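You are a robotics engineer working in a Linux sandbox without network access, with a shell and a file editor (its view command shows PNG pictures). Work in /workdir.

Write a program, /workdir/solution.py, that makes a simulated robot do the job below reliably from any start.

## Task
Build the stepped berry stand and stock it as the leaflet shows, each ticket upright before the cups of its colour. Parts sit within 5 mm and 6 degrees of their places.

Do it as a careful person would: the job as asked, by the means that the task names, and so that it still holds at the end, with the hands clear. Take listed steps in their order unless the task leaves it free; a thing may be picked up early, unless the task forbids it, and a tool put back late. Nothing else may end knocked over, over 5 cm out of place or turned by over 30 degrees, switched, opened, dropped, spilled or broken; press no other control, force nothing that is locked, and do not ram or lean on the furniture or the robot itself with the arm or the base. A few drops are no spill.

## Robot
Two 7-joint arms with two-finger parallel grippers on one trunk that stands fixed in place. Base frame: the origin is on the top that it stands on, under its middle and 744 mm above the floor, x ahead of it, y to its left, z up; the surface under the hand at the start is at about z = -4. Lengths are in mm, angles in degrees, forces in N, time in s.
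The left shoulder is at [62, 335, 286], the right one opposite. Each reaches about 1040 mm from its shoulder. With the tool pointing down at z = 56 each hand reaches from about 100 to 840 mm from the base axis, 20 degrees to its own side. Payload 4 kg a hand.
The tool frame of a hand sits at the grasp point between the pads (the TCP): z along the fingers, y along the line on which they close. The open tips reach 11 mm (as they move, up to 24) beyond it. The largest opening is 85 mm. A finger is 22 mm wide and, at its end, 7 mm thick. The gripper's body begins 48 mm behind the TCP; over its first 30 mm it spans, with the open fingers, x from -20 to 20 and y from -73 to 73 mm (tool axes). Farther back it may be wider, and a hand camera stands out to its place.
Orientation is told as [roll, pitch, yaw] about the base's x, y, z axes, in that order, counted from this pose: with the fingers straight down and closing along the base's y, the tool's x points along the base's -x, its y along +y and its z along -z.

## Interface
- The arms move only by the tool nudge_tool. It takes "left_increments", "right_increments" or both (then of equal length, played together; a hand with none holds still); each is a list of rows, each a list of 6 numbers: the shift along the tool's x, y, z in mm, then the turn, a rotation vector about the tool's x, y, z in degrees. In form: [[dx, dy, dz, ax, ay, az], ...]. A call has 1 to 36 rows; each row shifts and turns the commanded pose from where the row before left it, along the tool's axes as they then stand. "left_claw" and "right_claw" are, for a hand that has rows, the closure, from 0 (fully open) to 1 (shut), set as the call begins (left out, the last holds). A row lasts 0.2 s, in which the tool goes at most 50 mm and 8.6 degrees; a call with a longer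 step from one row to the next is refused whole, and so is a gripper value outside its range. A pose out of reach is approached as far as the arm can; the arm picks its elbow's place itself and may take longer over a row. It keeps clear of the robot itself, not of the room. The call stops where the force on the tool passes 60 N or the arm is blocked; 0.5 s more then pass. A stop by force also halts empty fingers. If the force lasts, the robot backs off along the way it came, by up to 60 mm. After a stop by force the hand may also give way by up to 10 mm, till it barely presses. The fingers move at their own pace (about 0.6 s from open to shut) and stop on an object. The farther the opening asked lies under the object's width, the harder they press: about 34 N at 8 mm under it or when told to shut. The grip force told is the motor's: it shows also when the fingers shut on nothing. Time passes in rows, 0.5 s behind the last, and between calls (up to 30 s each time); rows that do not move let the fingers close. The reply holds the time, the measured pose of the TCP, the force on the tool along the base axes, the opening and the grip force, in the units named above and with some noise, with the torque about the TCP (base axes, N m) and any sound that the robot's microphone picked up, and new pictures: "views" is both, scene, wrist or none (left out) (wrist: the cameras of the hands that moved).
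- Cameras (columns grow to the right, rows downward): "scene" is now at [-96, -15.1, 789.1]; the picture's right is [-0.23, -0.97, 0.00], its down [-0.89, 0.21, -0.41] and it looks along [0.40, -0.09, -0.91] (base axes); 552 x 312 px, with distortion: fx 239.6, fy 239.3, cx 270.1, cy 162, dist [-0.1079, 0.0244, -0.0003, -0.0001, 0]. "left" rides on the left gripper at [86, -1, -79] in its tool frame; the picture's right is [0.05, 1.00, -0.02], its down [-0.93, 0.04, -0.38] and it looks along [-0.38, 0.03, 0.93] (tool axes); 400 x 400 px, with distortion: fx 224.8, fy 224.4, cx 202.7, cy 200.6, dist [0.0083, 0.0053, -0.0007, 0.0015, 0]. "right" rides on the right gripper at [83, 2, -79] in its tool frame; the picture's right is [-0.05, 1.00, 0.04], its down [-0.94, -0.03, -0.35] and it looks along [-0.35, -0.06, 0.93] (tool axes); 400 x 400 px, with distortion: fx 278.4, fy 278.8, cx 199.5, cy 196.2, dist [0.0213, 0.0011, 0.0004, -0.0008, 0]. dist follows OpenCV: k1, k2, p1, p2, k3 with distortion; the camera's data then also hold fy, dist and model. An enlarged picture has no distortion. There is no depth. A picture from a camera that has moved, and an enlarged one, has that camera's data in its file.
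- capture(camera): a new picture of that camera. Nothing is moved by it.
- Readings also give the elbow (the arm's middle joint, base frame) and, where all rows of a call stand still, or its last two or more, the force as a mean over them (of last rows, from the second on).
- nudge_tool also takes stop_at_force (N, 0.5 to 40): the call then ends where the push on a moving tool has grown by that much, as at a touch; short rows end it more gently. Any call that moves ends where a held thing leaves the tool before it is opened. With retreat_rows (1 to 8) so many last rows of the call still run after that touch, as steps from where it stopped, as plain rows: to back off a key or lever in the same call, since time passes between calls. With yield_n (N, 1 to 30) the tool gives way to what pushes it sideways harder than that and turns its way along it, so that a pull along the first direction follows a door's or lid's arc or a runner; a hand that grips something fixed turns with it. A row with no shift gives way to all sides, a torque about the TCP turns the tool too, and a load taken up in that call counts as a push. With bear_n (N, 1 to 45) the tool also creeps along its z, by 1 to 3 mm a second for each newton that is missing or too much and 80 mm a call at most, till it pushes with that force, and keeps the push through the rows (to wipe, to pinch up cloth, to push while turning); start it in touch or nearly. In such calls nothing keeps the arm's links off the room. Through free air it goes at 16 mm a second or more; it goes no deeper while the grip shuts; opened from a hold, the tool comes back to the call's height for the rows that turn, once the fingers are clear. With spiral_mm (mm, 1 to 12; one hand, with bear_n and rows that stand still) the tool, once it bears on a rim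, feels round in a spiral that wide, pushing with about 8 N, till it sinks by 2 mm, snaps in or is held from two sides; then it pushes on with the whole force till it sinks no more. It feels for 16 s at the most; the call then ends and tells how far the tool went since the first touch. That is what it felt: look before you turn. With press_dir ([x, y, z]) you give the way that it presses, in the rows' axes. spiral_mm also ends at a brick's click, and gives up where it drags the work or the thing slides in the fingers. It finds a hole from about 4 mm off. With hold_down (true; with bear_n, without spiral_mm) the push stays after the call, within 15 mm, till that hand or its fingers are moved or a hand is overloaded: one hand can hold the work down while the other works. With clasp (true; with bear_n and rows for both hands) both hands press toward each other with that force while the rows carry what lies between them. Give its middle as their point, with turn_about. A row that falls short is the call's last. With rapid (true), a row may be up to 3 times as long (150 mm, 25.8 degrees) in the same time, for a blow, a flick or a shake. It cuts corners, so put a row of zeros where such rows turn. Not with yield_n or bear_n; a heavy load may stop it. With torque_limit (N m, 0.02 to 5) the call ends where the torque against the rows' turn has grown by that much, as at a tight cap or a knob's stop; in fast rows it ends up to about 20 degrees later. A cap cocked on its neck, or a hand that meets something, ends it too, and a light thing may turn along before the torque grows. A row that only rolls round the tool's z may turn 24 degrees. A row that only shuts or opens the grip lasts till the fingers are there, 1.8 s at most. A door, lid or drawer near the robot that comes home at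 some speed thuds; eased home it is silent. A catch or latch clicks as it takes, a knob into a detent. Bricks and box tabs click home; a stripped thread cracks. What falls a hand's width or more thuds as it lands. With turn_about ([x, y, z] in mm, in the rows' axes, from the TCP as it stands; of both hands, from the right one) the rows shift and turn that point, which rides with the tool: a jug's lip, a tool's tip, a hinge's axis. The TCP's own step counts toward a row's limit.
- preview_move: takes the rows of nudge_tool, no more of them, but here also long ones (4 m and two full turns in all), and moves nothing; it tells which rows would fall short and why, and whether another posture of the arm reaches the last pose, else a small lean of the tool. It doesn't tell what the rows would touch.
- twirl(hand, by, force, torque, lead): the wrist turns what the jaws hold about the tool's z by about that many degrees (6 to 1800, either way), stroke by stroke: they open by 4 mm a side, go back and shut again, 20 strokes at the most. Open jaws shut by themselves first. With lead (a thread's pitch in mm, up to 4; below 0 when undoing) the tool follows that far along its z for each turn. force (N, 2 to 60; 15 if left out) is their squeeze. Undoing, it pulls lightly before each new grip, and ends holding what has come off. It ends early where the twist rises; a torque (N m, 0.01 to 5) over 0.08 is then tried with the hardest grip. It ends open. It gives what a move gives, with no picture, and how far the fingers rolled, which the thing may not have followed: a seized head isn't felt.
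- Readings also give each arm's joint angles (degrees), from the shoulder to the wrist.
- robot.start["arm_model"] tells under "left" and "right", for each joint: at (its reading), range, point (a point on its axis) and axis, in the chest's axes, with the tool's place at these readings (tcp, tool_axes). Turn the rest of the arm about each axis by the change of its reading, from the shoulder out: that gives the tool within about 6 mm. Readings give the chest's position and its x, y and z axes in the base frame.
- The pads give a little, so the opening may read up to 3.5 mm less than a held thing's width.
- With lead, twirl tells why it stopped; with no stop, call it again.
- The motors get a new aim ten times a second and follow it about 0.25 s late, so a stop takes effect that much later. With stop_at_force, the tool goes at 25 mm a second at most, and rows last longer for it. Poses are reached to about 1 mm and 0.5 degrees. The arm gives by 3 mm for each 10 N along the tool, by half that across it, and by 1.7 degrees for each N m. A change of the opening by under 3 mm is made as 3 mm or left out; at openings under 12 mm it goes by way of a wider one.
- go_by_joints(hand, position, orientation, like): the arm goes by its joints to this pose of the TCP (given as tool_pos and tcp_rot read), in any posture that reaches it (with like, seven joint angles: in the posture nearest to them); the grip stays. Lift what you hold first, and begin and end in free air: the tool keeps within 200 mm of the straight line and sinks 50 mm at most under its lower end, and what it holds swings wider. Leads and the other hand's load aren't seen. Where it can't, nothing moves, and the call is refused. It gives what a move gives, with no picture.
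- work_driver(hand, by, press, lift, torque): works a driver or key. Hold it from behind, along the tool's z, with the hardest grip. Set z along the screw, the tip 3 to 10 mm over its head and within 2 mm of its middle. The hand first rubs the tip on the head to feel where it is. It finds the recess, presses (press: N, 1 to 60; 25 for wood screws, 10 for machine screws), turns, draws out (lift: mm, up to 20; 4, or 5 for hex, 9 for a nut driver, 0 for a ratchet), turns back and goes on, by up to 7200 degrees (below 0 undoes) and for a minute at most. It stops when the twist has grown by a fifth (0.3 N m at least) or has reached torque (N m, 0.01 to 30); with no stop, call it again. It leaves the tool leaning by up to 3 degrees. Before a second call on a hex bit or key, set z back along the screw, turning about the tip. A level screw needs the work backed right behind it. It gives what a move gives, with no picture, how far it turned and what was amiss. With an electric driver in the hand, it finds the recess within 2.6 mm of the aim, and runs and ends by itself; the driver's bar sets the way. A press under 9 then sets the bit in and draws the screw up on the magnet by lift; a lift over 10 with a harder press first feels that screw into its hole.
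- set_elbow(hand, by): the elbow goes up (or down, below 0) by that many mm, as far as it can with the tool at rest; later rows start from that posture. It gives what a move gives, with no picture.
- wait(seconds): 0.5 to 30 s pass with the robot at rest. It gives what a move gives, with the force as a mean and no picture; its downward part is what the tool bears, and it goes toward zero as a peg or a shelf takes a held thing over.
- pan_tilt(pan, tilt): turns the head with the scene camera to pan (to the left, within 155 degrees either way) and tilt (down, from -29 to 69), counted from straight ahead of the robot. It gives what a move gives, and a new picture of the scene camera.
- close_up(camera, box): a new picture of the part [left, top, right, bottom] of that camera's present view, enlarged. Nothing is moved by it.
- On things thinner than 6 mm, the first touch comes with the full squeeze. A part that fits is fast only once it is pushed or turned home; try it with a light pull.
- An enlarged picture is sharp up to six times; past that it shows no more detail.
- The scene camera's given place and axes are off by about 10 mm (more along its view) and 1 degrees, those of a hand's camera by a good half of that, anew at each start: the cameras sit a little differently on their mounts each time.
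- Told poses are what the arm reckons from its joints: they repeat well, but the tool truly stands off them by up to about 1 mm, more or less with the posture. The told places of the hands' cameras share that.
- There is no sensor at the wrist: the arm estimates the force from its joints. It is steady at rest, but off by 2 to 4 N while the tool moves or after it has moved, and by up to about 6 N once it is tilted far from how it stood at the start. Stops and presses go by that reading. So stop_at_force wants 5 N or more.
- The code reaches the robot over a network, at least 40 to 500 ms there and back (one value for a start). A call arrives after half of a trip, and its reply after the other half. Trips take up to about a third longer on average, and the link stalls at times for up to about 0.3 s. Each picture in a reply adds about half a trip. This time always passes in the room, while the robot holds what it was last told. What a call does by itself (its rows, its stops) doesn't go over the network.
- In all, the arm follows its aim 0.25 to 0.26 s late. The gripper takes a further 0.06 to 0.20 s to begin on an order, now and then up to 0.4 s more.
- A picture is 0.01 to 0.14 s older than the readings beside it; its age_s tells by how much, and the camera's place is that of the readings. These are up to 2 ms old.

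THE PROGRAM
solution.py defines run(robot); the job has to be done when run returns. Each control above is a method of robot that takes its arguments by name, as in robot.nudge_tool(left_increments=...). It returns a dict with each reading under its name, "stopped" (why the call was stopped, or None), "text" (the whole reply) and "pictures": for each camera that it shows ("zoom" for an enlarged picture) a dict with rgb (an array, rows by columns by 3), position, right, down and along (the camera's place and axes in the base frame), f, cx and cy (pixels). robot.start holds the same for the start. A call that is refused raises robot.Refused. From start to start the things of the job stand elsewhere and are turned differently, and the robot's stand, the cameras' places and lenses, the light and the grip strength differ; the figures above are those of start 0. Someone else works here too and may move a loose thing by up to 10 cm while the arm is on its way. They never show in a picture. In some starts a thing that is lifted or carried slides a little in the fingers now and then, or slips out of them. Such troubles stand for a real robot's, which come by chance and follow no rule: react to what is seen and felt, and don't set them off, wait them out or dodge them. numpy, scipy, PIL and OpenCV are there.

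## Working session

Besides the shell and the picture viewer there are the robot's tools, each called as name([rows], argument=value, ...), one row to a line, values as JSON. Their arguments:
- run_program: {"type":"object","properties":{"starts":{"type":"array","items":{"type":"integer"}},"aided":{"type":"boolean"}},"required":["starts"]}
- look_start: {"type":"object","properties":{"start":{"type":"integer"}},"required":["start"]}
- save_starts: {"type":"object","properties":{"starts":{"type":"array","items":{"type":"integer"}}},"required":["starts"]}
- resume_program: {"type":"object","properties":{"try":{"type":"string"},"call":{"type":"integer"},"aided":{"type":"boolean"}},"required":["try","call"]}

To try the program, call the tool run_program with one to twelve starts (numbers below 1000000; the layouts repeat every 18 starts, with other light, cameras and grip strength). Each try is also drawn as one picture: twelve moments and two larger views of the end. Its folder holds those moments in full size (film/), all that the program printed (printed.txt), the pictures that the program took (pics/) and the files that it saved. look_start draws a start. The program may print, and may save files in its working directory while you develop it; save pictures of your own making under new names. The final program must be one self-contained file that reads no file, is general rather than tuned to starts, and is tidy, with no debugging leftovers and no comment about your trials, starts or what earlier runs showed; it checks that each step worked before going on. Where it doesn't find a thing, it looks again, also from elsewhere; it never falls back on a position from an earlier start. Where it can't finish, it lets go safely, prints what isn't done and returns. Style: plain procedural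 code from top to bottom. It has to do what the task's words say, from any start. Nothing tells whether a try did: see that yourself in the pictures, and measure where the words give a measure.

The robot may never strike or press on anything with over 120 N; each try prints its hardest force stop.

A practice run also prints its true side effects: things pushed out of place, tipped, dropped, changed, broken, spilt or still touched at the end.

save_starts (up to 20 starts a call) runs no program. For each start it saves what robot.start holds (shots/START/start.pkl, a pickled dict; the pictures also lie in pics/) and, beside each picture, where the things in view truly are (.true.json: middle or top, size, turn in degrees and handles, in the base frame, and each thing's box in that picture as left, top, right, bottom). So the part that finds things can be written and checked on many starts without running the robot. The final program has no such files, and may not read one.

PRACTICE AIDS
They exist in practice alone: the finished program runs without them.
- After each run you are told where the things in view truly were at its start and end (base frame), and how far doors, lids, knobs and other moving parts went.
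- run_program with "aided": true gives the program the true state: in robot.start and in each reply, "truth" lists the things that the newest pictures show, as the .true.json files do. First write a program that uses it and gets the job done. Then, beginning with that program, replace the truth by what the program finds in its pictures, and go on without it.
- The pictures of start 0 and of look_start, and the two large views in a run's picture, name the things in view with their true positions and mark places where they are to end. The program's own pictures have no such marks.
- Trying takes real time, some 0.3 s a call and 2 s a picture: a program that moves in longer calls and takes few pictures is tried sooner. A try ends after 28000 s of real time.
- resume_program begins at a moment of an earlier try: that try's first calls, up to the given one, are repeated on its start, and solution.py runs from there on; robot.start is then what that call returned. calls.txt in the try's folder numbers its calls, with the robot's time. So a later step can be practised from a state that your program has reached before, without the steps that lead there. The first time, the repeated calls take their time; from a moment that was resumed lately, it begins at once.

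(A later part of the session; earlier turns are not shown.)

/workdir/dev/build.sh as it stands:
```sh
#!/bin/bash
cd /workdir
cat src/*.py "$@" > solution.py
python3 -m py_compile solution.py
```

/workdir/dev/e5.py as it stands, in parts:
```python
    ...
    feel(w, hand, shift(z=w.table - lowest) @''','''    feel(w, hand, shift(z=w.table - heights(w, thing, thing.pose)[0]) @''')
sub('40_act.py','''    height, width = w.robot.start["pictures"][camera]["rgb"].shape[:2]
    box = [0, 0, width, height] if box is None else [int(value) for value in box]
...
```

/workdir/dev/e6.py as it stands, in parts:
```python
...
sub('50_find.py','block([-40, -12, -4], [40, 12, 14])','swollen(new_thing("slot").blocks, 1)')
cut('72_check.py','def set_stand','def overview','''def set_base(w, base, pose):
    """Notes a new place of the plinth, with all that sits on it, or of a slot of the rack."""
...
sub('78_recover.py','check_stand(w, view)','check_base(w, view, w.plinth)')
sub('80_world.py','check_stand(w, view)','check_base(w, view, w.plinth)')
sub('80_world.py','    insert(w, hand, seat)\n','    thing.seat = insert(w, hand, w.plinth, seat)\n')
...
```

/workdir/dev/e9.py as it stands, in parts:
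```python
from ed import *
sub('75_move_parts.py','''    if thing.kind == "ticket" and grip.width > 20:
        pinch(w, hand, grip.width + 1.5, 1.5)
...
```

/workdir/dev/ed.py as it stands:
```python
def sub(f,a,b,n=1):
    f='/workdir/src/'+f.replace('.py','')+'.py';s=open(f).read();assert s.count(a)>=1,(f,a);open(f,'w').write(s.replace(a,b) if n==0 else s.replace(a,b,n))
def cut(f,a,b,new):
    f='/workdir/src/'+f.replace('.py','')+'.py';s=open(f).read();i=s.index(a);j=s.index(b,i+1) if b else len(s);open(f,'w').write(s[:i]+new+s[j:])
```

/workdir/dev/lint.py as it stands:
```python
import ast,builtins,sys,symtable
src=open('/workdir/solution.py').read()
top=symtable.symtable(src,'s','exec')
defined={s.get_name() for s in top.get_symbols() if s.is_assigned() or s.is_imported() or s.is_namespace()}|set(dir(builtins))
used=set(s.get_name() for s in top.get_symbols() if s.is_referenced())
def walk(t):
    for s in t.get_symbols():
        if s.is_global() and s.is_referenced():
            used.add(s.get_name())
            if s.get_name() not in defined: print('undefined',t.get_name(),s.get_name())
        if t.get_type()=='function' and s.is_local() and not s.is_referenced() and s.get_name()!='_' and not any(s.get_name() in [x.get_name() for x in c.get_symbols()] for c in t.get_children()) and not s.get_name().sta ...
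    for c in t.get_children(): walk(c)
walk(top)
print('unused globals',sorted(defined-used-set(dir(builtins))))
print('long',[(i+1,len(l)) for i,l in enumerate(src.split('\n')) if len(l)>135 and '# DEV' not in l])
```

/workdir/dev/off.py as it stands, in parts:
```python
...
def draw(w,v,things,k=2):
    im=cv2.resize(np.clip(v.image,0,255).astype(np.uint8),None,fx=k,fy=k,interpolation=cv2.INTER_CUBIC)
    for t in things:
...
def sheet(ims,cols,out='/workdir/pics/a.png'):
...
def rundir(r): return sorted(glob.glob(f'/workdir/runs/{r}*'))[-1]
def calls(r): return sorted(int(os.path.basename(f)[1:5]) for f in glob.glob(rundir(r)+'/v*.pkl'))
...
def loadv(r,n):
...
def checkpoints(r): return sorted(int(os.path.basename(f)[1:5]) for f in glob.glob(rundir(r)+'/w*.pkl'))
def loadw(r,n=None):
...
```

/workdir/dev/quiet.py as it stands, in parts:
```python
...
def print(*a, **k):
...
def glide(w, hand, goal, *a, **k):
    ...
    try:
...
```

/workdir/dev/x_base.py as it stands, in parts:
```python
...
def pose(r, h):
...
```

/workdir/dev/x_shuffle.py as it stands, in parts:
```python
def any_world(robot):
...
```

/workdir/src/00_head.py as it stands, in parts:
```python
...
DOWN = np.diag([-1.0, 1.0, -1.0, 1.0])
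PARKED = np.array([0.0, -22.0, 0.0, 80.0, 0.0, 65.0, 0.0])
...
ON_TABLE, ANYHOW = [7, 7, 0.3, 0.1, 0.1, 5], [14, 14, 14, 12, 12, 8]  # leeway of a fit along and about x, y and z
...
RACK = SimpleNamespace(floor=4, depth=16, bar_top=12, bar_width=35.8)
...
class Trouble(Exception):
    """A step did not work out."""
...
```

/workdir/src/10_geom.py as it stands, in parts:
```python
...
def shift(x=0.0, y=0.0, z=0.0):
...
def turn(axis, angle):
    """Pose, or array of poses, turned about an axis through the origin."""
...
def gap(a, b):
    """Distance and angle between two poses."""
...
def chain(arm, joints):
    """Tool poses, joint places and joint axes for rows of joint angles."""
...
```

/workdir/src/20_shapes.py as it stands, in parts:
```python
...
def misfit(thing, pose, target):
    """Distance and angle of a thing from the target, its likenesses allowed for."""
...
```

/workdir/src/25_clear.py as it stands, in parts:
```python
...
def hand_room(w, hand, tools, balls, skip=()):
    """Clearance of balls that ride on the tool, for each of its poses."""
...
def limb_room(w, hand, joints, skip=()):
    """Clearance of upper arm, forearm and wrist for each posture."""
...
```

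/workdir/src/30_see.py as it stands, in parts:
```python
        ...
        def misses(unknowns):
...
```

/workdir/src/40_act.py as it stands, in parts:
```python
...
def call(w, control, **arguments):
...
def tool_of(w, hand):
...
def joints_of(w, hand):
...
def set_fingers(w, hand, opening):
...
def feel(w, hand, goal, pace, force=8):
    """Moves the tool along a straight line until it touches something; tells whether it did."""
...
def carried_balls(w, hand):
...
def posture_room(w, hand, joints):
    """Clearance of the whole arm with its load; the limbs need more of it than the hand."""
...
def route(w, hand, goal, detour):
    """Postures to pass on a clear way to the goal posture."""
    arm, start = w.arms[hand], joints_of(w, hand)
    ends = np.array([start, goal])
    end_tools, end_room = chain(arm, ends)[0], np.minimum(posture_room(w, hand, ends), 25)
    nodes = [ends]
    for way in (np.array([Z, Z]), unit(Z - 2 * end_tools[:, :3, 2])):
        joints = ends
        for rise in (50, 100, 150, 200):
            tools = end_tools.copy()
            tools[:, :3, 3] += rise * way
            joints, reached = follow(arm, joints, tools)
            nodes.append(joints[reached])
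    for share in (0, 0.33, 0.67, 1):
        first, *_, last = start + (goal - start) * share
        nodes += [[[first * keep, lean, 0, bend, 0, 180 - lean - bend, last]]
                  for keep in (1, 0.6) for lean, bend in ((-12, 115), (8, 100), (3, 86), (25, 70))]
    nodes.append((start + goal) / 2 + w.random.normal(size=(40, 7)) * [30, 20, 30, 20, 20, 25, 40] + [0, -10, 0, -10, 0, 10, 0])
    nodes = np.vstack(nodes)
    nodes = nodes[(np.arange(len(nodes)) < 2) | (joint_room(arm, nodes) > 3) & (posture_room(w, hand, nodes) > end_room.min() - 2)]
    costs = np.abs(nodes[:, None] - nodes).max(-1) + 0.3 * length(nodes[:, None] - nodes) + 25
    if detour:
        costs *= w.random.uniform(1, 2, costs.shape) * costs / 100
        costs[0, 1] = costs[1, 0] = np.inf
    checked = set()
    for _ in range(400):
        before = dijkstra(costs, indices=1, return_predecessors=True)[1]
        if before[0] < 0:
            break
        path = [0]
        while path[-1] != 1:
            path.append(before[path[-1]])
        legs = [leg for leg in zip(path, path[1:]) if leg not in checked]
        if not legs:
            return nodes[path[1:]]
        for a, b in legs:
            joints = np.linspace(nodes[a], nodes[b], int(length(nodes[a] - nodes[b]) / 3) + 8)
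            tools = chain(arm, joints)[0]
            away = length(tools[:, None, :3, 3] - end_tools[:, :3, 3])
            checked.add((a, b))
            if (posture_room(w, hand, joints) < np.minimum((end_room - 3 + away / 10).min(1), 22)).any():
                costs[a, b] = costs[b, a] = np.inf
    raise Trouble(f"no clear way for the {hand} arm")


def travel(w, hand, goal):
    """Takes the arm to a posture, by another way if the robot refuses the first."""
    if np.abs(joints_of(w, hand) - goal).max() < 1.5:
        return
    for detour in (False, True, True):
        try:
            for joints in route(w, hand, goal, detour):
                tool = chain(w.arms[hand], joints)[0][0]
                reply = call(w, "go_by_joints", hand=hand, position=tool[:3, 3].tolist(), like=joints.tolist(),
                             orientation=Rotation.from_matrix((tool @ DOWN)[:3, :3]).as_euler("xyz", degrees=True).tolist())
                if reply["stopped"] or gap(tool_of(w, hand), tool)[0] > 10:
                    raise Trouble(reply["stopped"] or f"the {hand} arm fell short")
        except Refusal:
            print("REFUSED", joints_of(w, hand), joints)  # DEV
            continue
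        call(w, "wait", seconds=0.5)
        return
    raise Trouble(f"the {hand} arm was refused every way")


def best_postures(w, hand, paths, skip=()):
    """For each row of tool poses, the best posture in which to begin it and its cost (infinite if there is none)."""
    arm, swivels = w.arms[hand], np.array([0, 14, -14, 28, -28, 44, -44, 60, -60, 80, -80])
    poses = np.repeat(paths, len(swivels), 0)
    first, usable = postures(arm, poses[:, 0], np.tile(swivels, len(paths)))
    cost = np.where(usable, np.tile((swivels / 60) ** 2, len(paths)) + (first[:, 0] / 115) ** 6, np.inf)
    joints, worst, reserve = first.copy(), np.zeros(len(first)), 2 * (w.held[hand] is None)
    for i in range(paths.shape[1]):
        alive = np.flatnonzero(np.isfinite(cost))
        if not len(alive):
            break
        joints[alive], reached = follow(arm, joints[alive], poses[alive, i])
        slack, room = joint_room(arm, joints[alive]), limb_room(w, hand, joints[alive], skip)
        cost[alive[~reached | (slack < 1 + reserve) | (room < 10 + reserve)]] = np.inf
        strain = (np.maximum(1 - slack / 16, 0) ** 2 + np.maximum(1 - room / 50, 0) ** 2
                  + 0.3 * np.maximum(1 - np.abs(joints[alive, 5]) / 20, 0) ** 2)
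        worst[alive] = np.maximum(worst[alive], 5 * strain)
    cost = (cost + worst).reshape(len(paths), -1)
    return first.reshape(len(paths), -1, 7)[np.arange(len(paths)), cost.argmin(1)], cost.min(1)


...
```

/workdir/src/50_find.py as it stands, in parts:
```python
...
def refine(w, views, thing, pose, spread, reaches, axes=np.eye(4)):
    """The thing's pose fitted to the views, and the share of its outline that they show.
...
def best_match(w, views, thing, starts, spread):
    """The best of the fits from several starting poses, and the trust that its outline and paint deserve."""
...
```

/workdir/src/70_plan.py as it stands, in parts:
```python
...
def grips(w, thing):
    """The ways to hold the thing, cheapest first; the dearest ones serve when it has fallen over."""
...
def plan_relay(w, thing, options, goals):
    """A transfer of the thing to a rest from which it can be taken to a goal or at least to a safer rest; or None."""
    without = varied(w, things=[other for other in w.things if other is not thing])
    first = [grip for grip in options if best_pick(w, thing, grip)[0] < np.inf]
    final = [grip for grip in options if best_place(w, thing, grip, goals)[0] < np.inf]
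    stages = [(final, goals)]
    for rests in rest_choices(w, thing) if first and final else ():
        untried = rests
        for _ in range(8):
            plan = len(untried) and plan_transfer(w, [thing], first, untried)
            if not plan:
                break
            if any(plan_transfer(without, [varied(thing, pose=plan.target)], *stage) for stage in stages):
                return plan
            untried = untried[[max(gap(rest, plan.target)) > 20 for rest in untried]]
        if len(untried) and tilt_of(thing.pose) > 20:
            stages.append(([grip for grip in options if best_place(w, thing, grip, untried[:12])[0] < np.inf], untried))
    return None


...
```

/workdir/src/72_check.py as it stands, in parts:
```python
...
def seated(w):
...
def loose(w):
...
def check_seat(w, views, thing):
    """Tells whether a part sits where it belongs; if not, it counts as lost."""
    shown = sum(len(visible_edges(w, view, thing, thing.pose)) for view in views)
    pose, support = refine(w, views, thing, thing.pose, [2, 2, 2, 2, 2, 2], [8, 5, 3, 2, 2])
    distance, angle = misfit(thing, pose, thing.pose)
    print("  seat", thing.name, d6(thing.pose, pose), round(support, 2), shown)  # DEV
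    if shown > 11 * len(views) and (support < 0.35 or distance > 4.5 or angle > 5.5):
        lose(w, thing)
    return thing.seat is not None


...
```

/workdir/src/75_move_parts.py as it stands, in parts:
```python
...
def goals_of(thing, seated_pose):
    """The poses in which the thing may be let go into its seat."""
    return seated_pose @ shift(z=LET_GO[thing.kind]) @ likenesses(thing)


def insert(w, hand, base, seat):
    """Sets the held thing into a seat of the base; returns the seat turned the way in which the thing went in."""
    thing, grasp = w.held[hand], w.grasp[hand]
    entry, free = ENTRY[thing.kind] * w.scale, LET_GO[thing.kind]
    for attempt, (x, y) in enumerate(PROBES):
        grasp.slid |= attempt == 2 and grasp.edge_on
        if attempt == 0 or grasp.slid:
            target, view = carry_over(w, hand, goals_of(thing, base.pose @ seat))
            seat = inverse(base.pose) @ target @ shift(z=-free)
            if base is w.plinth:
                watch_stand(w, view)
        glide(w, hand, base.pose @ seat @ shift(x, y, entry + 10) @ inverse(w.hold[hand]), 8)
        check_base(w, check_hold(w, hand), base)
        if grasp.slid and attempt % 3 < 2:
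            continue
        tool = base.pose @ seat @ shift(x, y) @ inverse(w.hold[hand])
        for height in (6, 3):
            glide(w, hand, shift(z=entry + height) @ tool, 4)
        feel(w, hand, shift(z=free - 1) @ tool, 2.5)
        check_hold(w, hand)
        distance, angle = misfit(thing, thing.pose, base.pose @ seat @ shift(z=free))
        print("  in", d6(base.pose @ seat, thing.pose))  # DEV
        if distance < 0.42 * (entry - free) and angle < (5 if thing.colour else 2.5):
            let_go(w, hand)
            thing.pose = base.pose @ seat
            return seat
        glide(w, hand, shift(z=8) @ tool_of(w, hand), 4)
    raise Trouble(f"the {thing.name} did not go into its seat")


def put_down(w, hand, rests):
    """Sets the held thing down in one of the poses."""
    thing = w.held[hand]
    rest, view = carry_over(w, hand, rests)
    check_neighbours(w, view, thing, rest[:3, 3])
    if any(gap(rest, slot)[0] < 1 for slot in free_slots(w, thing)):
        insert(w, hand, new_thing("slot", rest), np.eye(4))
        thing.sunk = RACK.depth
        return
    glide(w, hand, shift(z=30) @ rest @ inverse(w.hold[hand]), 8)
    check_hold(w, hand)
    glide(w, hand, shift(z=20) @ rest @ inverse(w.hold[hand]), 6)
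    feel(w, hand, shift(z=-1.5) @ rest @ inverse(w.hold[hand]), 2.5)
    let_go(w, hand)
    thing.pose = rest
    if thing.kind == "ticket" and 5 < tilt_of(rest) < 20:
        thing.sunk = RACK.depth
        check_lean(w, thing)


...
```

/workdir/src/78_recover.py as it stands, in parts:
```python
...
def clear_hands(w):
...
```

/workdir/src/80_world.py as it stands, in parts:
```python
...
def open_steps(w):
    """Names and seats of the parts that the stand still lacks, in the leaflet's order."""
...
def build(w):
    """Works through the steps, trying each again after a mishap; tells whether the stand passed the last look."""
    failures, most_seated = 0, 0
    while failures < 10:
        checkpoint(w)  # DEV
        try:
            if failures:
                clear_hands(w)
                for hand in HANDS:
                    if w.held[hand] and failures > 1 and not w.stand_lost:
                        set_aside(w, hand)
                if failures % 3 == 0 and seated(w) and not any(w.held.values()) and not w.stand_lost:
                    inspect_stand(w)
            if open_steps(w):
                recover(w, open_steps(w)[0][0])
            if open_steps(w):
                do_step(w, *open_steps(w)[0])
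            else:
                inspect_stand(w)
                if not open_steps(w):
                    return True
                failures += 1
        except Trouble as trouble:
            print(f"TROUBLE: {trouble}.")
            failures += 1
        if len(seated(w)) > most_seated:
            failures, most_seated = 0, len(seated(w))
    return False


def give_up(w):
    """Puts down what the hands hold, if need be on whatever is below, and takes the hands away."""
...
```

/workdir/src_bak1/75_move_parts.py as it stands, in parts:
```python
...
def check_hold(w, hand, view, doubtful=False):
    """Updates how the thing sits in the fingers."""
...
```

```bash
cd /workdir && python3 - <<'E'
import sys; sys.path.insert(0,'dev')
from ed import *
sub('75_move_parts.py','''        feel(w, hand, shift(z=free - 1) @ tool, 2.5)
        check_hold(w, hand)
''','''        feel(w, hand, shift(z=free - 1) @ tool, 2.5)
        thing.sunk = RACK.depth * (base is not w.plinth)
        check_hold(w, hand)
''')
sub('75_move_parts.py','''            return seat
        glide(w, hand, shift(z=8)''','''            return seat
        thing.sunk = 0
        glide(w, hand, shift(z=8)''')
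sub('75_move_parts.py','''np.eye(4))
        thing.sunk = RACK.depth
        return
''','''np.eye(4))
        return
''')
E
dev/build.sh dev/quiet.py; grep -nE "TROUBLE|== call|cost" runs/035_start78/log.txt | tail -50 | cut -c1-150; cat dev/fall.py
```

```text
71:== call 184 clock 339.3 cpu 49
72:tread left cost 8.0 lean 24 [170.4  457.19  -3.21]
87:== call 213 clock 382.1 cpu 51
88:red cup right cost 1.3 lean 12 [ 559.06 -265.5    -3.28]
104:== call 269 clock 454.4 cpu 55
105:red cup left cost 1.2 lean 12 [ 194.27 -277.03   -3.24]
121:== call 352 clock 555.4 cpu 57
122:red cup left cost 2.7 lean 24 [ 338.55 -446.1    -3.29]
138:== call 466 clock 693.4 cpu 60
139:blue cup left cost 2.1 lean 12 [429.65 -63.36  -3.27]
155:== call 520 clock 764.4 cpu 66
156:blue cup left cost 1.7 lean 0 [ 225.93 -164.94   -3.25]
172:== call 565 clock 819.4 cpu 70
173:blue cup left cost 1.3 lean 12 [ -10.41 -193.83   -3.26]
189:== call 641 clock 914.5 cpu 72
190:green cup left cost 1.9 lean 0 [ 101.01 -165.99   -3.24]
206:== call 722 clock 1017.1 cpu 77
207:green cup right cost 2.1 lean 0 [ 478.98 -321.86   -3.27]
223:== call 769 clock 1078.0 cpu 81
224:green cup right cost 0.9 lean 12 [ 341.25 -382.59   -3.28]
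240:== call 814 clock 1134.3 cpu 83
241:red ticket right cost 4.8 lean 12 [ 405.77 -255.21    0.7 ]
256:== call 842 clock 1178.6 cpu 86
257:blue ticket right cost 5.7 lean 12 [ 409.46 -183.44    0.73]
272:== call 870 clock 1226.6 cpu 89
273:green ticket left cost 4.8 lean 24 [ 402.56 -327.52    0.69]
281:TROUBLE: stopped (left hand): the held thing left the tool; the commanded pose is now the measured one.
282:== call 886 clock 1264.7 cpu 91
288:green ticket left cost 50.4 lean 48 [ -41.53 -219.78   -1.55]
289:TROUBLE: no clear way for the right arm.
290:== call 909 clock 1304.9 cpu 101
291:TROUBLE: no clear way for the right arm.
292:== call 911 clock 1316.5 cpu 104
293:TROUBLE: no clear way for the right arm.
294:== call 912 clock 1319.8 cpu 106
295:TROUBLE: no clear way for the right arm.
296:== call 913 clock 1323.2 cpu 108
297:TROUBLE: no clear way for the right arm.
298:== call 914 clock 1326.5 cpu 110
313:green ticket right cost 50.9 lean 60 [ -41.53 -219.78   -1.55]
314:TROUBLE: no clear way for the right arm.
315:== call 932 clock 1360.7 cpu 119
316:green ticket left cost 48.1 lean 48 [ -41.53 -219.78   -1.55]
317:TROUBLE: no clear way for the left arm.
318:== call 934 clock 1371.2 cpu 127
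319:green ticket left cost 52.2 lean 48 [ -41.53 -219.78   -1.55]
320:TROUBLE: no clear way for the left arm.
321:== call 936 clock 1381.4 cpu 134
336:green ticket right cost 53.1 lean 60 [ -41.53 -219.78   -1.55]
397:TROUBLE: the green ticket did not go into its seat.
import sys; sys.path.insert(0,'/workdir/dev')
from off import *
RUNS=['057_start%d'%s for s in (110,114,115,119,120,124,125)]+['043_start%d'%s for s in (73,75,81,82)]+['035_start72']
def case(seed,kind):
    R=np.random.default_rng(seed)
    while True:
        r=RUNS[R.integers(len(RUNS))]; n=R.choice(checkpoints(r)); w=loadw(r,n); st=open_steps(w)
        if st and kind in st[0][0] and not any(w.held.values()) and all(t.pose is not None for t in w.things): break
    name,seat=st[0]; t=[t for t in loose(w) if t.name==name][0]; t.snags=[]; t.sunk=0; home=t.pose
    B=np.vstack([surroundings(w,[t])[1:],mast_blocks(),own_column(w,'left'),own_column(w,'right')])
    balls=beads(moved(t.blocks,np.eye(4),w.scale),8)
    if kind=='cup': balls=np.array([[0,0,z,np.interp(z,[0,45],[17.4,23.5])] for z in (14,25,35,44)])*w.scale
    cl=lambda P:clearance(apply(P[None],balls[:,:3]),balls[:,3],B)[0]
    while True:
        p=home[:2,3]+((w.plinth.pose@seat)[:2,3]-home[:2,3])*R.uniform(0,1.2)+R.normal(size=2)*60
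        P=shift(*p,w.table)@turn(Z,R.uniform(0,360))@resting(w,t,turn(X,82 if kind=='cup' else 90))
        if cl(P)>0.5: break
    touch=False
    if kind=='cup':
        apex=apply(P,-125*Z); s=R.choice([-1,1])
        for _ in range(int(R.exponential(150)/1.5)):
            Q=shift(*apex)@turn(Z,0.5*s)@shift(*-apex)@P
            if cl(Q)<0: touch=True;break
            P=Q
    t.pose=P
    return w,t,goals_of(t,w.plinth.pose@seat),'%s:%d %s %s cl%.0f'%(r[9:],n,np.round(middle_of(w,t,P)[:2]),'T' if touch else '-',cl(P))
if __name__=='__main__':
    for seed in sys.argv[2:]:
        w,t,goals,txt=case(int(seed),sys.argv[1])
        print(seed,txt,*chainplan(w,t,goals),flush=True)
def topview(w,t,R=170,k=1):
    m=middle_of(w,t,t.pose); ys,xs=np.meshgrid(m[1]-np.arange(-R,R,2),m[0]-np.arange(-R,R,2)); im=np.zeros(xs.shape+(3,),np.uint8)
    B=on_table(w,t); T=moved(t.blocks,t.pose,w.scale)
    ins=lambda B,z:(length(np.maximum(np.abs(within_blocks(np.c_[xs.ravel(),ys.ravel(),np.full(xs.size,w.table+z)],B))-B[:,12:15],0))<=B[:,15]).any(1).reshape(xs.shape)
    for z in (3,10,18,30,50,80,120,180): im[ins(B,z)]=70+z
    im[ins(T,m[2]-w.table)]=(255,0,0)
    e=apply(t.pose,[0,0,55]); cv2.circle(im,(int((m[1]-e[1]+R)/2),int((m[0]-e[0]+R)/2)),2,(255,255,0),-1)
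    return cv2.resize(im,None,fx=1.4,fy=1.4)
```

```bash
cd /workdir && cat > /tmp/t2.py <<'E'
exec(open('/workdir/dev/off.py').read())
r='035_start78'
for n in (909,911,932):
    w=loadw(r,n); print(n,joints_of(w,'right'),joints_of(w,'left'),tool_of(w,'right')[:3,3],posture_room(w,'right',np.array([joints_of(w,'right'),PARKED])))
    ok=0;t0=time.time()
    for i in range(6):
        try: p=route(w,'right',PARKED,False); ok+=1
        except Trouble as e: pass
    print(ok,time.time()-t0)
w=loadw(r,934)
t=[t for t in loose(w)][0]; t.snags=[]
name,seat=open_steps(w)[0]
for k in range(3):
    p=plan_relay(w,t,grips(w,t),goals_of(t,w.plinth.pose@seat))
    if not p: print('none'); break
    print(p.hand,p.cost,p.joints,posture_room(w,p.hand,p.joints[None]))
    ok=0
    for i in range(6):
        try: route(w,p.hand,p.joints,False); ok+=1
        except Trouble as e: pass
    print(ok); t.misses[p.hand]+=3
E
python3 /tmp/t2.py
```

```text
909 [106.6  28.6 -61.6 125.   31.5  66.1  -9. ] [  0.5 -22.    0.2  80.2   0.3  64.8  -0.3] [-106.  -188.9  152.7] [ 64.03 138.93]
2 13.798967838287354
911 [ 96.1  19.5 -70.5 117.4  22.8  77.8   2.1] [  0.5 -22.    0.2  80.2   0.3  64.8  -0.3] [-106.  -188.8  227.9] [ 93.66 138.93]
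2 13.430495262145996
932 [  0.5 -22.    0.2  80.    0.4  65.1  -0.3] [  0.5 -21.8   0.2  79.7   0.4  65.3  -0.2] [ 428.3 -328.8  674.1] [137.56 138.93]
6 0.1495189666748047
left 46.076852434504914 [ 152.09   45.3    19.82  115.88   69.46   36.32 -147.1 ] [22.33]
0
right 50.883270486599635 [ 144.37   65.47   30.77   84.82  -17.74   97.57 -160.01] [5.48]
4
left 55.5879661126268 [ 152.09   45.3    19.82  115.88   69.46   36.32 -147.1 ] [22.33]
0
```

```bash
cd /workdir && python3 - <<'E'
import sys; sys.path.insert(0,'dev')
from ed import *
sub('40_act.py','''    """Postures to pass on a clear way to the goal posture."""''','''    """Postures to pass on a clear way to the goal posture, or None; a detour goes in shorter legs."""''')
sub('40_act.py','''    nodes = np.vstack(nodes)
''','''    for spread in (8, 16, 28) if detour else ():
        nodes.append(np.repeat(ends, 25, 0) + w.random.normal(size=(50, 7)) * spread)
    nodes = np.vstack(nodes)
''')
sub('40_act.py','''    raise Trouble(f"no clear way for the {hand} arm")
''','''    return None
''')
cut('40_act.py','def travel(w, hand, goal):','def best_postures','''def travel(w, hand, goal):
    """Takes the arm to a posture, by a detour if there is no plain way or the robot refuses it."""
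    if np.abs(joints_of(w, hand) - goal).max() < 1.5:
        return
    for detour in (False, True, True, True):
        way = route(w, hand, goal, detour)
        if way is None:
            continue
        try:
            for joints in way:
                tool = chain(w.arms[hand], joints)[0][0]
                reply = call(w, "go_by_joints", hand=hand, position=tool[:3, 3].tolist(), like=joints.tolist(),
                             orientation=Rotation.from_matrix((tool @ DOWN)[:3, :3]).as_euler("xyz", degrees=True).tolist())
                if reply["stopped"] or gap(tool_of(w, hand), tool)[0] > 10:
                    raise Trouble(reply["stopped"] or f"the {hand} arm fell short")
        except Refusal:
            print("REFUSED", joints_of(w, hand), joints)  # DEV
            continue
        call(w, "wait", seconds=0.5)
        return
    raise Trouble(f"there is no clear way for the {hand} arm")


''')
E
dev/build.sh dev/quiet.py; sed -n '/^def travel/,/^def best_postures/p' src/40_act.py | tail -5
cat > /tmp/t2.py <<'E'
exec(open('/workdir/dev/off.py').read())
r='035_start78'
def tr(w,h,j):
    t0=time.time(); o=[route(w,h,j,True) for i in range(5)]
    print([None if p is None else len(p) for p in o],round(time.time()-t0))
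for n in (909,911):
    w=loadw(r,n); tr(w,'right',PARKED)
w=loadw(r,934)
tr(w,'left',np.array([ 152.09,45.3,19.82,115.88,69.46,36.32,-147.1 ]))
tr(w,'right',np.array([ 144.37,65.47,30.77,84.82,-17.74,97.57,-160.01]))
E
python3 /tmp/t2.py
```

```text
        return
    raise Trouble(f"there is no clear way for the {hand} arm")


def best_postures(w, hand, paths, skip=()):
[None, None, None, None, 6] 13
[4, 4, 5, None, None] 8
[7, 7, None, 7, None] 12
[7, 8, 7, 7, 7] 11
```

```bash
cd /workdir && python3 - <<'E'
import sys; sys.path.insert(0,'dev')
from ed import *
sub('40_act.py','''        nodes.append(np.repeat(ends, 25, 0) + w.random.normal(size=(50, 7)) * spread)''','''        nodes.append(w.random.normal(start + (goal - start) * np.linspace(-0.3, 1.3, 70).clip(0, 1)[:, None], spread))''')
E
dev/build.sh dev/quiet.py; python3 /tmp/t2.py; sed -n '/^def mast_blocks/,/^def /p' src/*.py; cat >> /tmp/t3.py <<'E'
exec(open('/workdir/dev/off.py').read())
w=loadw('035_start78',909)
J=np.linspace(joints_of(w,'right'),PARKED,15)
T=chain(w.arms['right'],J)[0]
print(np.c_[T[:,:3,3],hand_room(w,'right',T,carried_balls(w,'right')),limb_room(w,'right',J)])
E
python3 /tmp/t3.py
```

```text
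[None, 5, 5, 6, None] 11
[5, 4, None, None, 5] 10
[None, None, None, None, None] 16
[None, None, None, None, 7] 17
def mast_blocks():
    return np.array([block([-50, -50, -60], [50, 50, 34], 20), block([-75, -28, 20], [72, 28, 88], 4),
                     rod([0, 0, 70], [-160, 0, 780], 22), rod([-160, 0, 790], [-110, 0, 790], 75)])


# ---------------------------------------------------------------- clearance

def beads(blocks, size):
[[-106.47 -188.98  152.67  114.68   69.03]
 [ -96.34 -145.84  166.33   61.12   51.79]
 [ -76.25 -101.84  183.03   10.47   14.04]
 [ -45.37  -59.61  203.22  -21.75  -38.4 ]
 [  -3.67  -22.22  227.31  -28.88  -54.43]
 [  47.99    7.13  255.61  -11.38    0.02]
 [ 107.71   25.38  288.29   52.54   63.26]
 [ 172.66   29.93  325.38  200.    117.98]
 [ 239.12   18.94  366.73  200.    142.73]
 [ 302.79   -8.4   412.01  200.    131.69]
 [ 359.06  -51.65  460.73  200.    120.53]
 [ 403.35 -109.    512.19  200.    115.85]
 [ 431.62 -177.36  565.54  200.    118.13]
 [ 440.64 -252.42  619.79  200.    127.52]
 [ 428.46 -328.95  673.81  200.    143.93]]
```

```bash
cd /workdir && sed -i 's/np.linspace(-0.3, 1.3, 70).clip/np.linspace(-2, 3, 70).clip/' src/40_act.py && sed -i 's/    for _ in range(400):\n        before/XX/' src/40_act.py && grep -n "range(400)" src/40_act.py && sed -i 's/for _ in range(400):/for _ in range(900 if detour else 300):/' src/40_act.py && dev/build.sh dev/quiet.py; python3 /tmp/t2.py
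```

```text
106:    for _ in range(400):
[4, 5, None, None, 5] 17
[5, None, 4, 3, 4] 15
[7, 8, 10, 8, 8] 22
[7, 8, 8, 6, 6] 14
```

```bash
cd /workdir && cat > /tmp/t4.py <<'E'
import glob,re,numpy as np,collections
np.set_printoptions(precision=2,suppress=True,linewidth=200)
D=collections.defaultdict(list)
for f in glob.glob('runs/03[5-9]*/log.txt')+glob.glob('runs/04*/log.txt')+glob.glob('runs/05*/log.txt'):
    prev=[]
    for l in open(f):
        m=re.match(r'  seat (.*?) \[(.*)\] ([\d.]+) (\d+)',l)
        if m:
            v=np.array(m[2].split(),float); fin=not any(p.startswith('  in ') for p in prev[-3:])
            k=m[1].split()[-1]
            D[k,fin].append((float(m[3]),np.linalg.norm(v[:3]),np.linalg.norm(v[3:5 if k=='cup' else 6]),int(m[4]),f[5:17]))
        prev.append(l)
for k,L in sorted(D.items()):
    a=np.array([x[:4] for x in L]); print(k,len(a),'support',np.percentile(a[:,0],[0,2,10,50]),'dist',np.percentile(a[:,1],[50,95,100]),'ang',np.percentile(a[:,2],[50,95,100]))
    print('    ',[(x[0],round(x[1],1),round(x[2],1),x[3],x[4]) for x in sorted(L)[:5]])
E
python3 /tmp/t4.py | sed 's/np.float64//g'; cat dev/x_oval.py | head -30
```

```text
('cup', False) 154 support [0.07 0.41 0.72 0.84] dist [1.73 2.8  3.2 ] ang [0.63 1.1  1.43]
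     [(0.07, (0.1), (0.1), 86, '035_start73/'), (0.19, (0.9), (0.1), 94, '035_start79/'), (0.26, (0.5), (0.1), 91, '035_start73/'), (0.41, (0.8), (0.2), 89, '035_start73/'), (0.47, (1.7), (0.2), 98, '035_start74/')]
('cup', True) 206 support [0.32 0.57 0.7  0.81] dist [1.14 2.25 2.73] ang [0.63 1.37 1.93]
     [(0.32, (1.3), (0.5), 267, '035_start74/'), (0.37, (1.8), (0.5), 216, '035_start73/'), (0.39, (2.3), (0.2), 217, '035_start73/'), (0.44, (2.6), (0.4), 216, '035_start73/'), (0.56, (0.4), (0.9), 224, '057_start119')]
('side', False) 39 support [0.8  0.8  0.83 0.88] dist [0.37 1.12 1.26] ang [0.22 0.57 0.72]
     [(0.8, (0.1), (0.1), 192, '035_start74/'), (0.8, (0.8), (0.3), 227, '043_start79/'), (0.82, (0.3), (0.4), 222, '043_start82/'), (0.82, (0.3), (0.4), 229, '035_start79/'), (0.83, (0.2), (0.2), 221, '043_start82/')]
('side', True) 3 support [0.78 0.78 0.78 0.79] dist [0.53 0.8  0.83] ang [0.24 0.24 0.25]
     [(0.78, (0.8), (0.2), 567, '035_start75/'), (0.79, (0.5), (0.2), 565, '035_start75/'), (0.79, (0.5), (0.2), 567, '035_start75/')]
('ticket', False) 44 support [0.62 0.88 1.   1.  ] dist [0.7  2.45 3.24] ang [0.33 0.75 1.  ]
     [(0.62, (0.9), (0.4), 33, '057_start114'), (0.92, (2.1), (0.7), 32, '057_start125'), (0.95, (1.8), (0.7), 44, '043_start81/'), (1.0, (0.2), (0.1), 41, '035_start74/'), (1.0, (0.2), (0.1), 60, '057_start125')]
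('ticket', True) 49 support [0.72 0.77 0.84 0.95] dist [1.39 2.69 3.24] ang [0.88 1.8  2.41]
     [(0.72, (1.1), (0.5), 127, '057_start119'), (0.77, (1.5), (0.8), 135, '057_start120'), (0.77, (1.7), (0.2), 116, '057_start114'), (0.84, (1.2), (0.9), 114, '035_start78/'), (0.84, (2.6), (1.6), 114, '057_start110')]
('tread', False) 57 support [0.88 0.9  0.92 0.96] dist [0.43 0.84 1.35] ang [0.21 0.41 0.52]
     [(0.88, (0.5), (0.2), 201, '035_start74/'), (0.9, (0.3), (0.2), 148, '035_start79/'), (0.91, (0.2), (0.3), 166, '035_start79/'), (0.91, (0.7), (0.3), 145, '043_start79/'), (0.92, (0.1), (0.2), 179, '035_start79/')]
('tread', True) 6 support [0.91 0.91 0.92 0.92] dist [0.83 1.21 1.23] ang [0.41 0.89 0.92]
     [(0.91, (0.8), (0.4), 585, '057_start117'), (0.92, (0.5), (0.2), 631, '057_start117'), (0.92, (0.9), (0.2), 631, '057_start117'), (0.92, (1.2), (0.5), 584, '057_start117'), (0.93, (0.7), (0.8), 569, '057_start117')]
def oval(w, hand, cup):
    v = snap(w, hand); tool = tool_of(w, hand)
    pose = shift(*locate(w, v, cup, [3, 3, .3, .1, .1, .01])[0][:3, 3]) @ turn(Z, bearing(*tool[:2, 1]) - 90)
    e = visible_edges(w, v, cup, pose); M = lens_of(w, v) @ sized(pose, w.scale)
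    x, _, s = fit([(v, e)], lambda p: [M @ shift(p[0], p[1]) @ np.diag([1 - p[2] / 47.4, 1 - p[3] / 47.4, 1, 1])], [3, 3, 1, 5], [8, 6, 4, 3, 2, 2])
    cup.pose = pose @ shift(x[0], x[1])
    return round(x[3], 1), round(s[0], 2)
```

```bash
cd /workdir && cat > /tmp/t5.py <<'E'
exec(open('/workdir/dev/off.py').read())
for r in sys.argv[1:]:
    cs=calls(r); cps=checkpoints(r); had=set()
    for n in cps[1:]:
        c=max(x for x in cs if x<=n); w,v=loadv(r,c)
        new=[i for i,t in enumerate(w.things) if t.seat is not None and i not in had]; 
        w2=loadw(r,n); had={i for i,t in enumerate(w2.things) if t.seat is not None}
        for i in new:
            t=w.things[i]
            if t.kind!='cup': continue
            pose,s=refine(w,[v],t,t.pose,[2]*6,[8,5,3,2,2])
            if s>0.74: continue
            a=best_match(w,[v],t,[t.pose@turn(Z,y)@shift(z=5)@turn(X,14) for y in range(0,360,60)],ANYHOW)
            print(r,c,t.name,round(s,2),round(a[1],2),np.round(misfit(t,a[0],t.pose),1))
E
python3 /tmp/t5.py $(cd runs; ls -d 035_*) & python3 /tmp/t5.py $(cd runs; ls -d 043* 057*); wait
```

```text
035_start73 363 red cup 0.39 0.89 [12.6 18.4]
035_start73 600 red cup 0.25 0.86 [ 8.9 17.2]
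035_start73 807 red cup 0.12 0.04 [ 4.4 12.7]
035_start74 392 red cup 0.48 0.94 [12.  17.8]
035_start79 1129 red cup 0.73 0.78 [3.1 0.7]
035_start79 2321 red cup 0.19 0.27 [12.6 14.7]
043_start75 341 red cup 0.74 0.69 [2.5 0.5]
043_start78 900 red cup 0.5 0.63 [ 9.5 11. ]
043_start79 424 red cup 0.73 0.74 [3.  0.5]
043_start79 544 blue cup 0.66 0.79 [4.9 1.9]
043_start79 699 green cup 0.61 0.8 [2.7 3.7]
043_start81 496 blue cup 0.72 0.83 [4.7 2. ]
043_start81 637 green cup 0.7 0.82 [4.5 2. ]
043_start82 405 red cup 0.69 0.84 [2.3 2.8]
057_start114 352 red cup 0.73 0.78 [4.6 0.8]
057_start117 916 red cup 0.74 0.48 [ 7.3 20.1]
057_start119 499 green cup 0.73 0.85 [4.2 1.2]
057_start120 462 red cup 0.74 0.81 [3.4 0.2]
057_start120 587 blue cup 0.73 0.89 [6.1 2.6]
057_start120 823 green cup 0.7 0.68 [2.4 0.6]
057_start125 521 blue cup 0.67 0.77 [6.5 1.2]
057_start125 661 green cup 0.59 0.75 [8.  7.9]
```

```bash
cd /workdir && ls runs/043_start78 | grep -v pkl; grep -n -A12 "call 9" runs/043_start78/log.txt | cut -c1-130 | head -30; cat > /tmp/t6.py <<'E'
exec(open('/workdir/dev/off.py').read())
ims=[]
for r,n in (('043_start78',900),('057_start125',661),('035_start74',392)):
    w,v=loadv(r,n); ims.append(cv2.resize(draw(w,v,[t for t in seated(w) if t.kind=='cup'],1),(500,500)))
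sheet(ims,3)
E
python3 /tmp/t6.py
```

```text
calls.txt
film
film.png
log.txt
pics
printed.txt
solution.py
22:== call 99 clock 203.3 cpu 37
23-side left cost 1.0 lean 0 [489.62 204.25   0.7 ]
24-  loose [-0.14 -0.44  0.07  0.02] 0.97
25-  loose [ 0.    0.21  0.15 -0.01] 0.96
26-  loose [-0.14 -0.15  0.14 -0.03] 0.92
27-  grip -0.2 37.7
28-  board 0.86  held [ 0.13 -0.32  0.01 -0.09  0.02  0.  ] 11.5 37.6
29-  board 0.67  held [-0.03 -0.05  0.02 -0.02 -0.    0.02] 11.5 38.3
30-  watch [-0.01 -0.05  0.01] 0.81 452
31-  stand [ 0.29  0.54  0.55 -0.05] 0.94
32-  board 0.72  held [ 0.01 -0.02  0.02 -0.02 -0.    0.02] 11.5 38.0
33-  stand [-0.  0.  0.  0.] 0.0
34-   [122] nudge_tool stopped: stopped in row 10 (left hand): the force on the tool changed by as much as was asked; the 
--
315:== call 900 clock 1467.6 cpu 78
316-blue cup right cost 1.3 lean 0 [429.57 -63.29  -3.3 ]
317-  loose [ 0.86  0.07  0.05 -0.  ] 0.85
318-  loose [-0.04 -0.24  0.05  0.  ] 0.83
319-  loose [-0.17 -0.02  0.03 -0.  ] 0.8
320-   [910] nudge_tool stopped: stopped in row 11 (right hand): the force on the tool changed by as much as was asked; the
321-  wedge 5.0 3.8 5.5 -0.1 True
322-  loose [-0.24 -0.2   0.06 -0.  ] 0.85
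323-  loose [ 0.14 -0.24  0.03 -0.  ] 0.77
324-  wedge 4.3 2.7 4.3 3.5 False
325-  match 0.97  held [ 0. -0.  0. -0. -0. -0.] 43.9 3.6
326-  match 0.9  held [-0.   0.   0.5  0.   0.   0. ] 43.9 4.1
327-  match 0.7  held [ 0.  -0.  -0.5 -0.  -0.  -0. ] 43.9 4.0
--
336:== call 938 clock 1525.2 cpu 84
337-blue cup left cost 1.7 lean 0 [ 225.63 -164.46   -3.29]
```

View /workdir/pics/a.png

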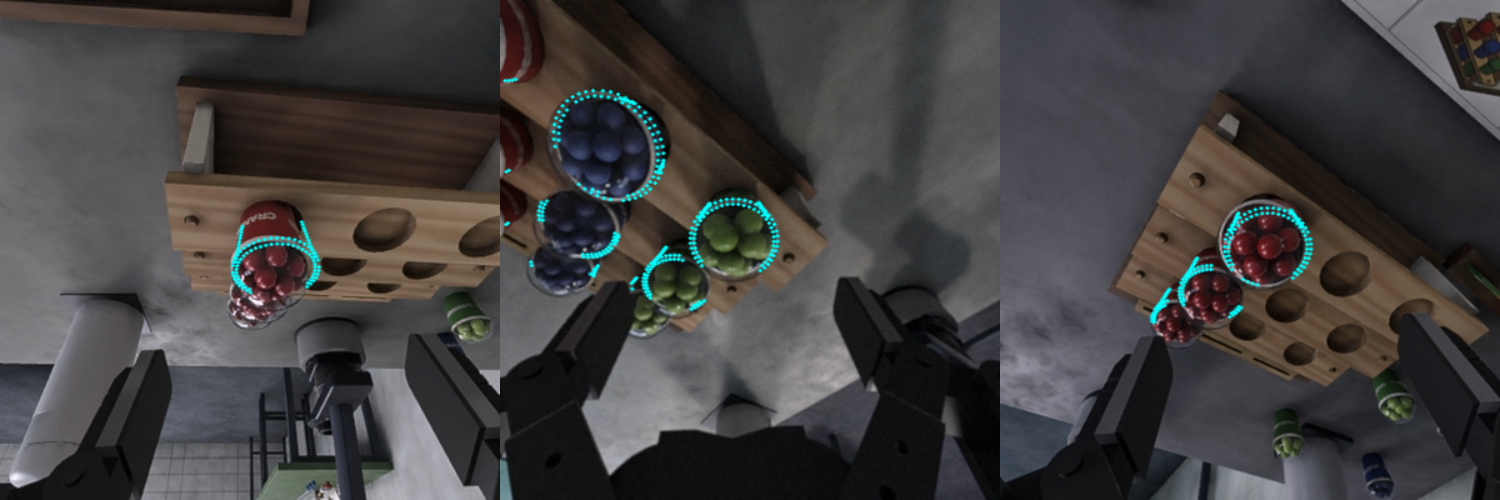

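```bash
cd /workdir && grep -B14 "== call 900 " runs/043_start78/log.txt | cut -c1-130; grep -B14 "== call 392 " runs/035_start74/log.txt | cut -c1-130; sed -n 893,901p runs/043_start78/calls.txt | cut -c1-220; grep -n "SLACK\|release=" runs/043_start78/solution.py runs/035_start74/solution.py | cut -c1-200
```

```text
  loose [-0.16  0.23 -0.02  0.  ] 0.57
  loose [-0.03 -0.2  -0.03  0.  ] 0.6
  wedge 5.0 5.1 0.5 0.0 False
  match 0.82  held [ 0.48 -0.    0.93 -0.   -0.5  -0.  ] 41.2 0.7
  match 0.52  held [ 2.27 -0.02  4.6  -0.   -1.5  -0.  ] 41.2 0.1
  match 0.4  held [ 1.2  -0.01  2.84 -0.   -1.   -0.  ] 41.5 0.7
  watch [-0.37  0.23  0.11] 0.8 846
  stand [-0.03 -0.37 -0.49  0.14] 0.84
  match 0.38  held [-0.03  0.06  1.5   0.01  1.5   0.01] 41.5 0.3
  stand [ 0.27 -0.31 -0.49  0.14] 0.81
  match 0.42  held [ 0.56  0.01 -1.55  0.01 -3.    0.02] 41.5 1.0
  in [ 0.31  2.14  0.9   2.75 -0.32 -0.09]
  stand [ 0.07 -0.21 -0.73  0.12] 0.8
  seat red cup [ 0.71 -0.47 -1.03  0.5   0.97 -0.03] 0.5 97
== call 900 clock 1467.6 cpu 78
  match 0.62  held [-0.31 -0.06  0.59 -0.    1.5  -0.02] 46.5 0.7
  stand [ 0.23 -0.04 -0.06 -0.06] 0.68
  match 0.46  held [  5.91   0.05 -11.     0.01 -10.     0.06] 46.5 1.0
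  in [-2.1  -1.04  9.31 -4.88  8.59 -0.35]
  match 0.44  held [-1.16  0.02 14.1  -0.01  5.   -0.03] 46.8 0.5
  stand [0.2  0.32 0.06 0.01] 0.74
  match 0.4  held [ 3.21 -0.04 -6.99  0.   -5.   -0.04] 46.5 1.0
  in [-1.71 -0.54  5.93 -2.79  4.37  0.12]
  match 0.44  held [-1.57 -0.01  8.7   0.    4.5   0.01] 46.5 0.0
  stand [ 0.03 -0.07  0.06 -0.01] 0.76
  match 0.26  held [0. 0. 0. 0. 0. 0.] 46.8 1.1
  in [ 0.68  0.16 -1.07  0.17 -0.27 -0.09]
  stand [-0.06  0.03  0.06  0.07] 0.79
  seat red cup [-1.    1.35  0.31  0.22  0.03  0.  ] 0.47 98
== call 392 clock 578.9 cpu 49
893 1459.2 s nudge_tool
894 1460.2 s nudge_tool
895 1462.2 s nudge_tool
896 1462.3 s close_up
897 1464.0 s nudge_tool
898 1465.8 s nudge_tool
899 1467.6 s nudge_tool
900 1467.7 s close_up
901 1475.3 s go_by_joints
runs/043_start78/solution.py:21:SPARES, SLACK = (15, 7), 8.5  # how much wider than a thing the fingers open to take it and to leave it
runs/043_start78/solution.py:1295:    return SimpleNamespace(pose=pose, width=width, release=min(width + SLACK, 85), cost=cost + (lean / 16) ** 2)
runs/043_start78/solution.py:1674:    w.grasp[hand] = SimpleNamespace(release=grip.release, hold=w.hold[hand], origin=thing.pose, slid=False,
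runs/035_start74/solution.py:21:SPARES, SLACK = (15, 7), 8.5  # how much wider than a thing the fingers open to take it and to leave it
runs/035_start74/solution.py:1291:    return SimpleNamespace(pose=pose, width=width, release=min(width + SLACK, 85), cost=cost + (lean / 16) ** 2)
runs/035_start74/solution.py:1665:    w.grasp[hand] = SimpleNamespace(release=grip.release, hold=w.hold[hand], origin=thing.pose, slid=False,
```

```bash
cd /workdir && cat > /tmp/t5.py <<'E'
exec(open('/workdir/dev/off.py').read())
for r in sys.argv[1:]:
    L=open(rundir(r)+'/log.txt').read().split('== call ')
    ns=[int(b.split()[0]) for b in L[1:] if b.count('  seat ')>8]
    if not ns: continue
    cs=[c for c in calls(r) if c>ns[0]][:3]
    V=[loadv(r,c)[1] for c in cs]; w=loadv(r,cs[-1])[0]; out=[]
    for t in seated(w):
        if t.kind!='cup': continue
        pose,s=refine(w,V,t,t.pose,[2]*6,[8,5,3,2,2])
        a=best_match(w,V,t,[t.pose]+[t.pose@turn(Z,y)@shift(z=5)@turn(X,14) for y in range(0,360,90)],ANYHOW)
        out.append('%.2f>%.2f:%d/%d'%(s,a[1],*np.round(misfit(t,a[0],t.pose))))
    print(r,*out)
E
python3 /tmp/t5.py $(cd runs; ls -d 035_*) & python3 /tmp/t5.py $(cd runs; ls -d 043* 057*); wait
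```

```text
035_start72 0.84>0.89:1/1 0.77>0.76:2/2 0.88>0.86:1/1 0.80>0.82:3/2 0.71>0.74:3/1 0.86>0.85:2/2 0.79>0.79:3/0 0.81>0.81:2/1 0.78>0.80:2/0
035_start74 0.32>0.84:11/19 0.76>0.77:2/4 0.85>0.86:1/1 0.80>0.74:1/1 0.63>0.72:2/3 0.91>0.92:1/1 0.84>0.86:1/0 0.71>0.78:4/5 0.90>0.91:1/1
035_start78 0.87>0.86:2/2 0.82>0.81:2/3 0.95>0.95:1/2 0.77>0.76:2/2 0.83>0.85:3/0 0.94>0.94:1/2 0.82>0.83:1/1 0.85>0.88:1/1 0.93>0.93:2/1
043_start73 0.66>0.35:1/1 0.75>0.75:2/1 0.94>0.77:4/5 0.75>0.49:4/6 0.69>0.68:4/5 0.92>0.75:7/8 0.78>0.57:3/2 0.74>0.73:4/2 0.87>0.83:2/1
043_start75 0.77>0.77:2/0 0.75>0.75:2/0 0.90>0.68:2/2 0.83>0.86:3/0 0.70>0.66:3/3 0.92>0.86:2/0 0.71>0.76:1/1 0.76>0.78:2/2 0.84>0.72:2/2
043_start78 0.78>0.78:1/2 0.80>0.81:2/3 0.97>0.98:1/1 0.78>0.81:2/2 0.84>0.85:2/0 0.96>0.96:3/2 0.76>0.76:3/1 0.88>0.88:1/2 0.94>0.94:1/1
043_start81 0.73>0.76:2/1 0.76>0.77:1/1 0.92>0.90:2/2 0.81>0.83:2/2 0.79>0.81:2/1 0.82>0.84:2/1 0.76>0.74:3/4 0.72>0.79:4/4 0.92>0.93:1/1
043_start82 0.74>0.52:3/3 0.79>0.81:2/1 0.92>0.43:1/0 0.84>0.83:3/1 0.84>0.85:1/1 0.95>0.95:2/0 0.89>0.89:1/1 0.91>0.92:2/2 0.87>0.46:2/1
057_start110 0.75>0.78:4/2 0.75>0.78:2/3 0.85>0.57:1/2 0.77>0.66:2/4 0.73>0.76:2/2 0.85>0.87:3/2 0.72>0.75:3/2 0.77>0.81:2/2 0.78>0.89:4/2
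057_start114 0.65>0.65:1/1 0.71>0.72:3/1 0.84>0.82:3/2 0.78>0.77:2/1 0.74>0.75:3/2 0.75>0.72:4/2 0.73>0.73:3/2 0.69>0.69:2/1 0.80>0.85:1/1
057_start115 0.81>0.75:2/2 0.81>0.83:2/3 0.86>0.86:2/1 0.87>0.88:2/0 0.84>0.85:2/3 0.90>0.89:0/1 0.79>0.79:3/2 0.78>0.82:1/2 0.87>0.89:1/1
057_start119 0.56>0.60:2/3 0.77>0.75:0/2 0.91>0.91:2/1 0.70>0.69:3/3 0.80>0.77:1/1 0.82>0.76:1/0 0.69>0.67:4/4 0.67>0.64:4/5 0.86>0.86:1/2
057_start120 0.75>0.76:1/2 0.75>0.76:4/3 0.86>0.87:2/2 0.83>0.83:1/1 0.72>0.79:3/4 0.89>0.89:1/1 0.73>0.77:2/3 0.83>0.84:1/1 0.85>0.87:2/1
057_start124 0.85>0.85:1/1 0.76>0.77:1/1 0.90>0.65:1/2 0.79>0.59:1/2 0.65>0.71:3/3 0.96>0.96:2/0 0.88>0.84:1/0 0.71>0.80:3/3 0.94>0.94:1/1
057_start125 0.84>0.82:3/2 0.64>0.70:5/2 0.77>0.79:4/1 0.73>0.74:5/3 0.75>0.79:3/3 0.82>0.82:5/3 0.81>0.83:2/2 0.76>0.79:2/2 0.88>0.88:3/4
```

```bash
cd /workdir && python3 - <<'E'
import sys; sys.path.insert(0,'dev')
from ed import *
sub('72_check.py','''[2, 2, 2, 2, 2, 2], [8, 5, 3, 2, 2])
''','''[2, 2, 2, 2, 2, 2], [8, 5, 3, 2, 2])
    if thing.kind == "cup" and support < 0.65:
        askew = best_match(w, views, thing, thing.pose @ turn(Z, np.arange(0, 360, 60)) @ shift(z=5) @ turn(X, 14), ANYHOW)
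        if askew[1] > support + 0.22:
            pose, support = askew
''')
sub('80_world.py','while failures < 10:','while failures < 14:')
E
cat > dev/x_drop.py <<'E'
_travel = travel
_dropped = set()
def travel(w, hand, goal):
    t = w.held[hand]
    if t and t.colour and id(t) not in _dropped:
        _dropped.add(id(t))
        if w.random.uniform() < (0.45 if t.kind == 'cup' else 0.7):
            share = w.random.uniform(0.15, 0.85)
            j = joints_of(w, hand) + (goal - joints_of(w, hand)) * share
            if posture_room(w, hand, j[None])[0] > 15: _travel(w, hand, j)
            print('DROP', t.name, tool_of(w, hand)[:3, 3])
            wd = w.reading[hand + '_width']
            set_fingers(w, hand, wd + 12); set_fingers(w, hand, wd + 12); set_fingers(w, hand, wd - 3 if t.kind == 'cup' else 0)
    _travel(w, hand, goal)
_open_steps = open_steps
_skip = []
def open_steps(w):
    return [(n, s) for n, s in _open_steps(w) if not any(gap(s, k)[0] < 1 for k in _skip)]
def run(robot):
    w = any_world(robot); w.random = np.random.default_rng(int(abs(w.mount['left'][0, 3]) * 1000)); clear_hands(w)
    for _ in range(4):
        if build(w): break
        give_up(w); print('SKIP', open_steps(w)[:1] and open_steps(w)[0][0])
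        if not open_steps(w): break
        _skip.append(open_steps(w)[0][1])
    builtins.print('skipped', len(_skip))
E
dev/build.sh dev/quiet.py dev/x_load.py dev/x_drop.py; python3 dev/lint.py | grep undef
```

```text
undefined run any_world
```

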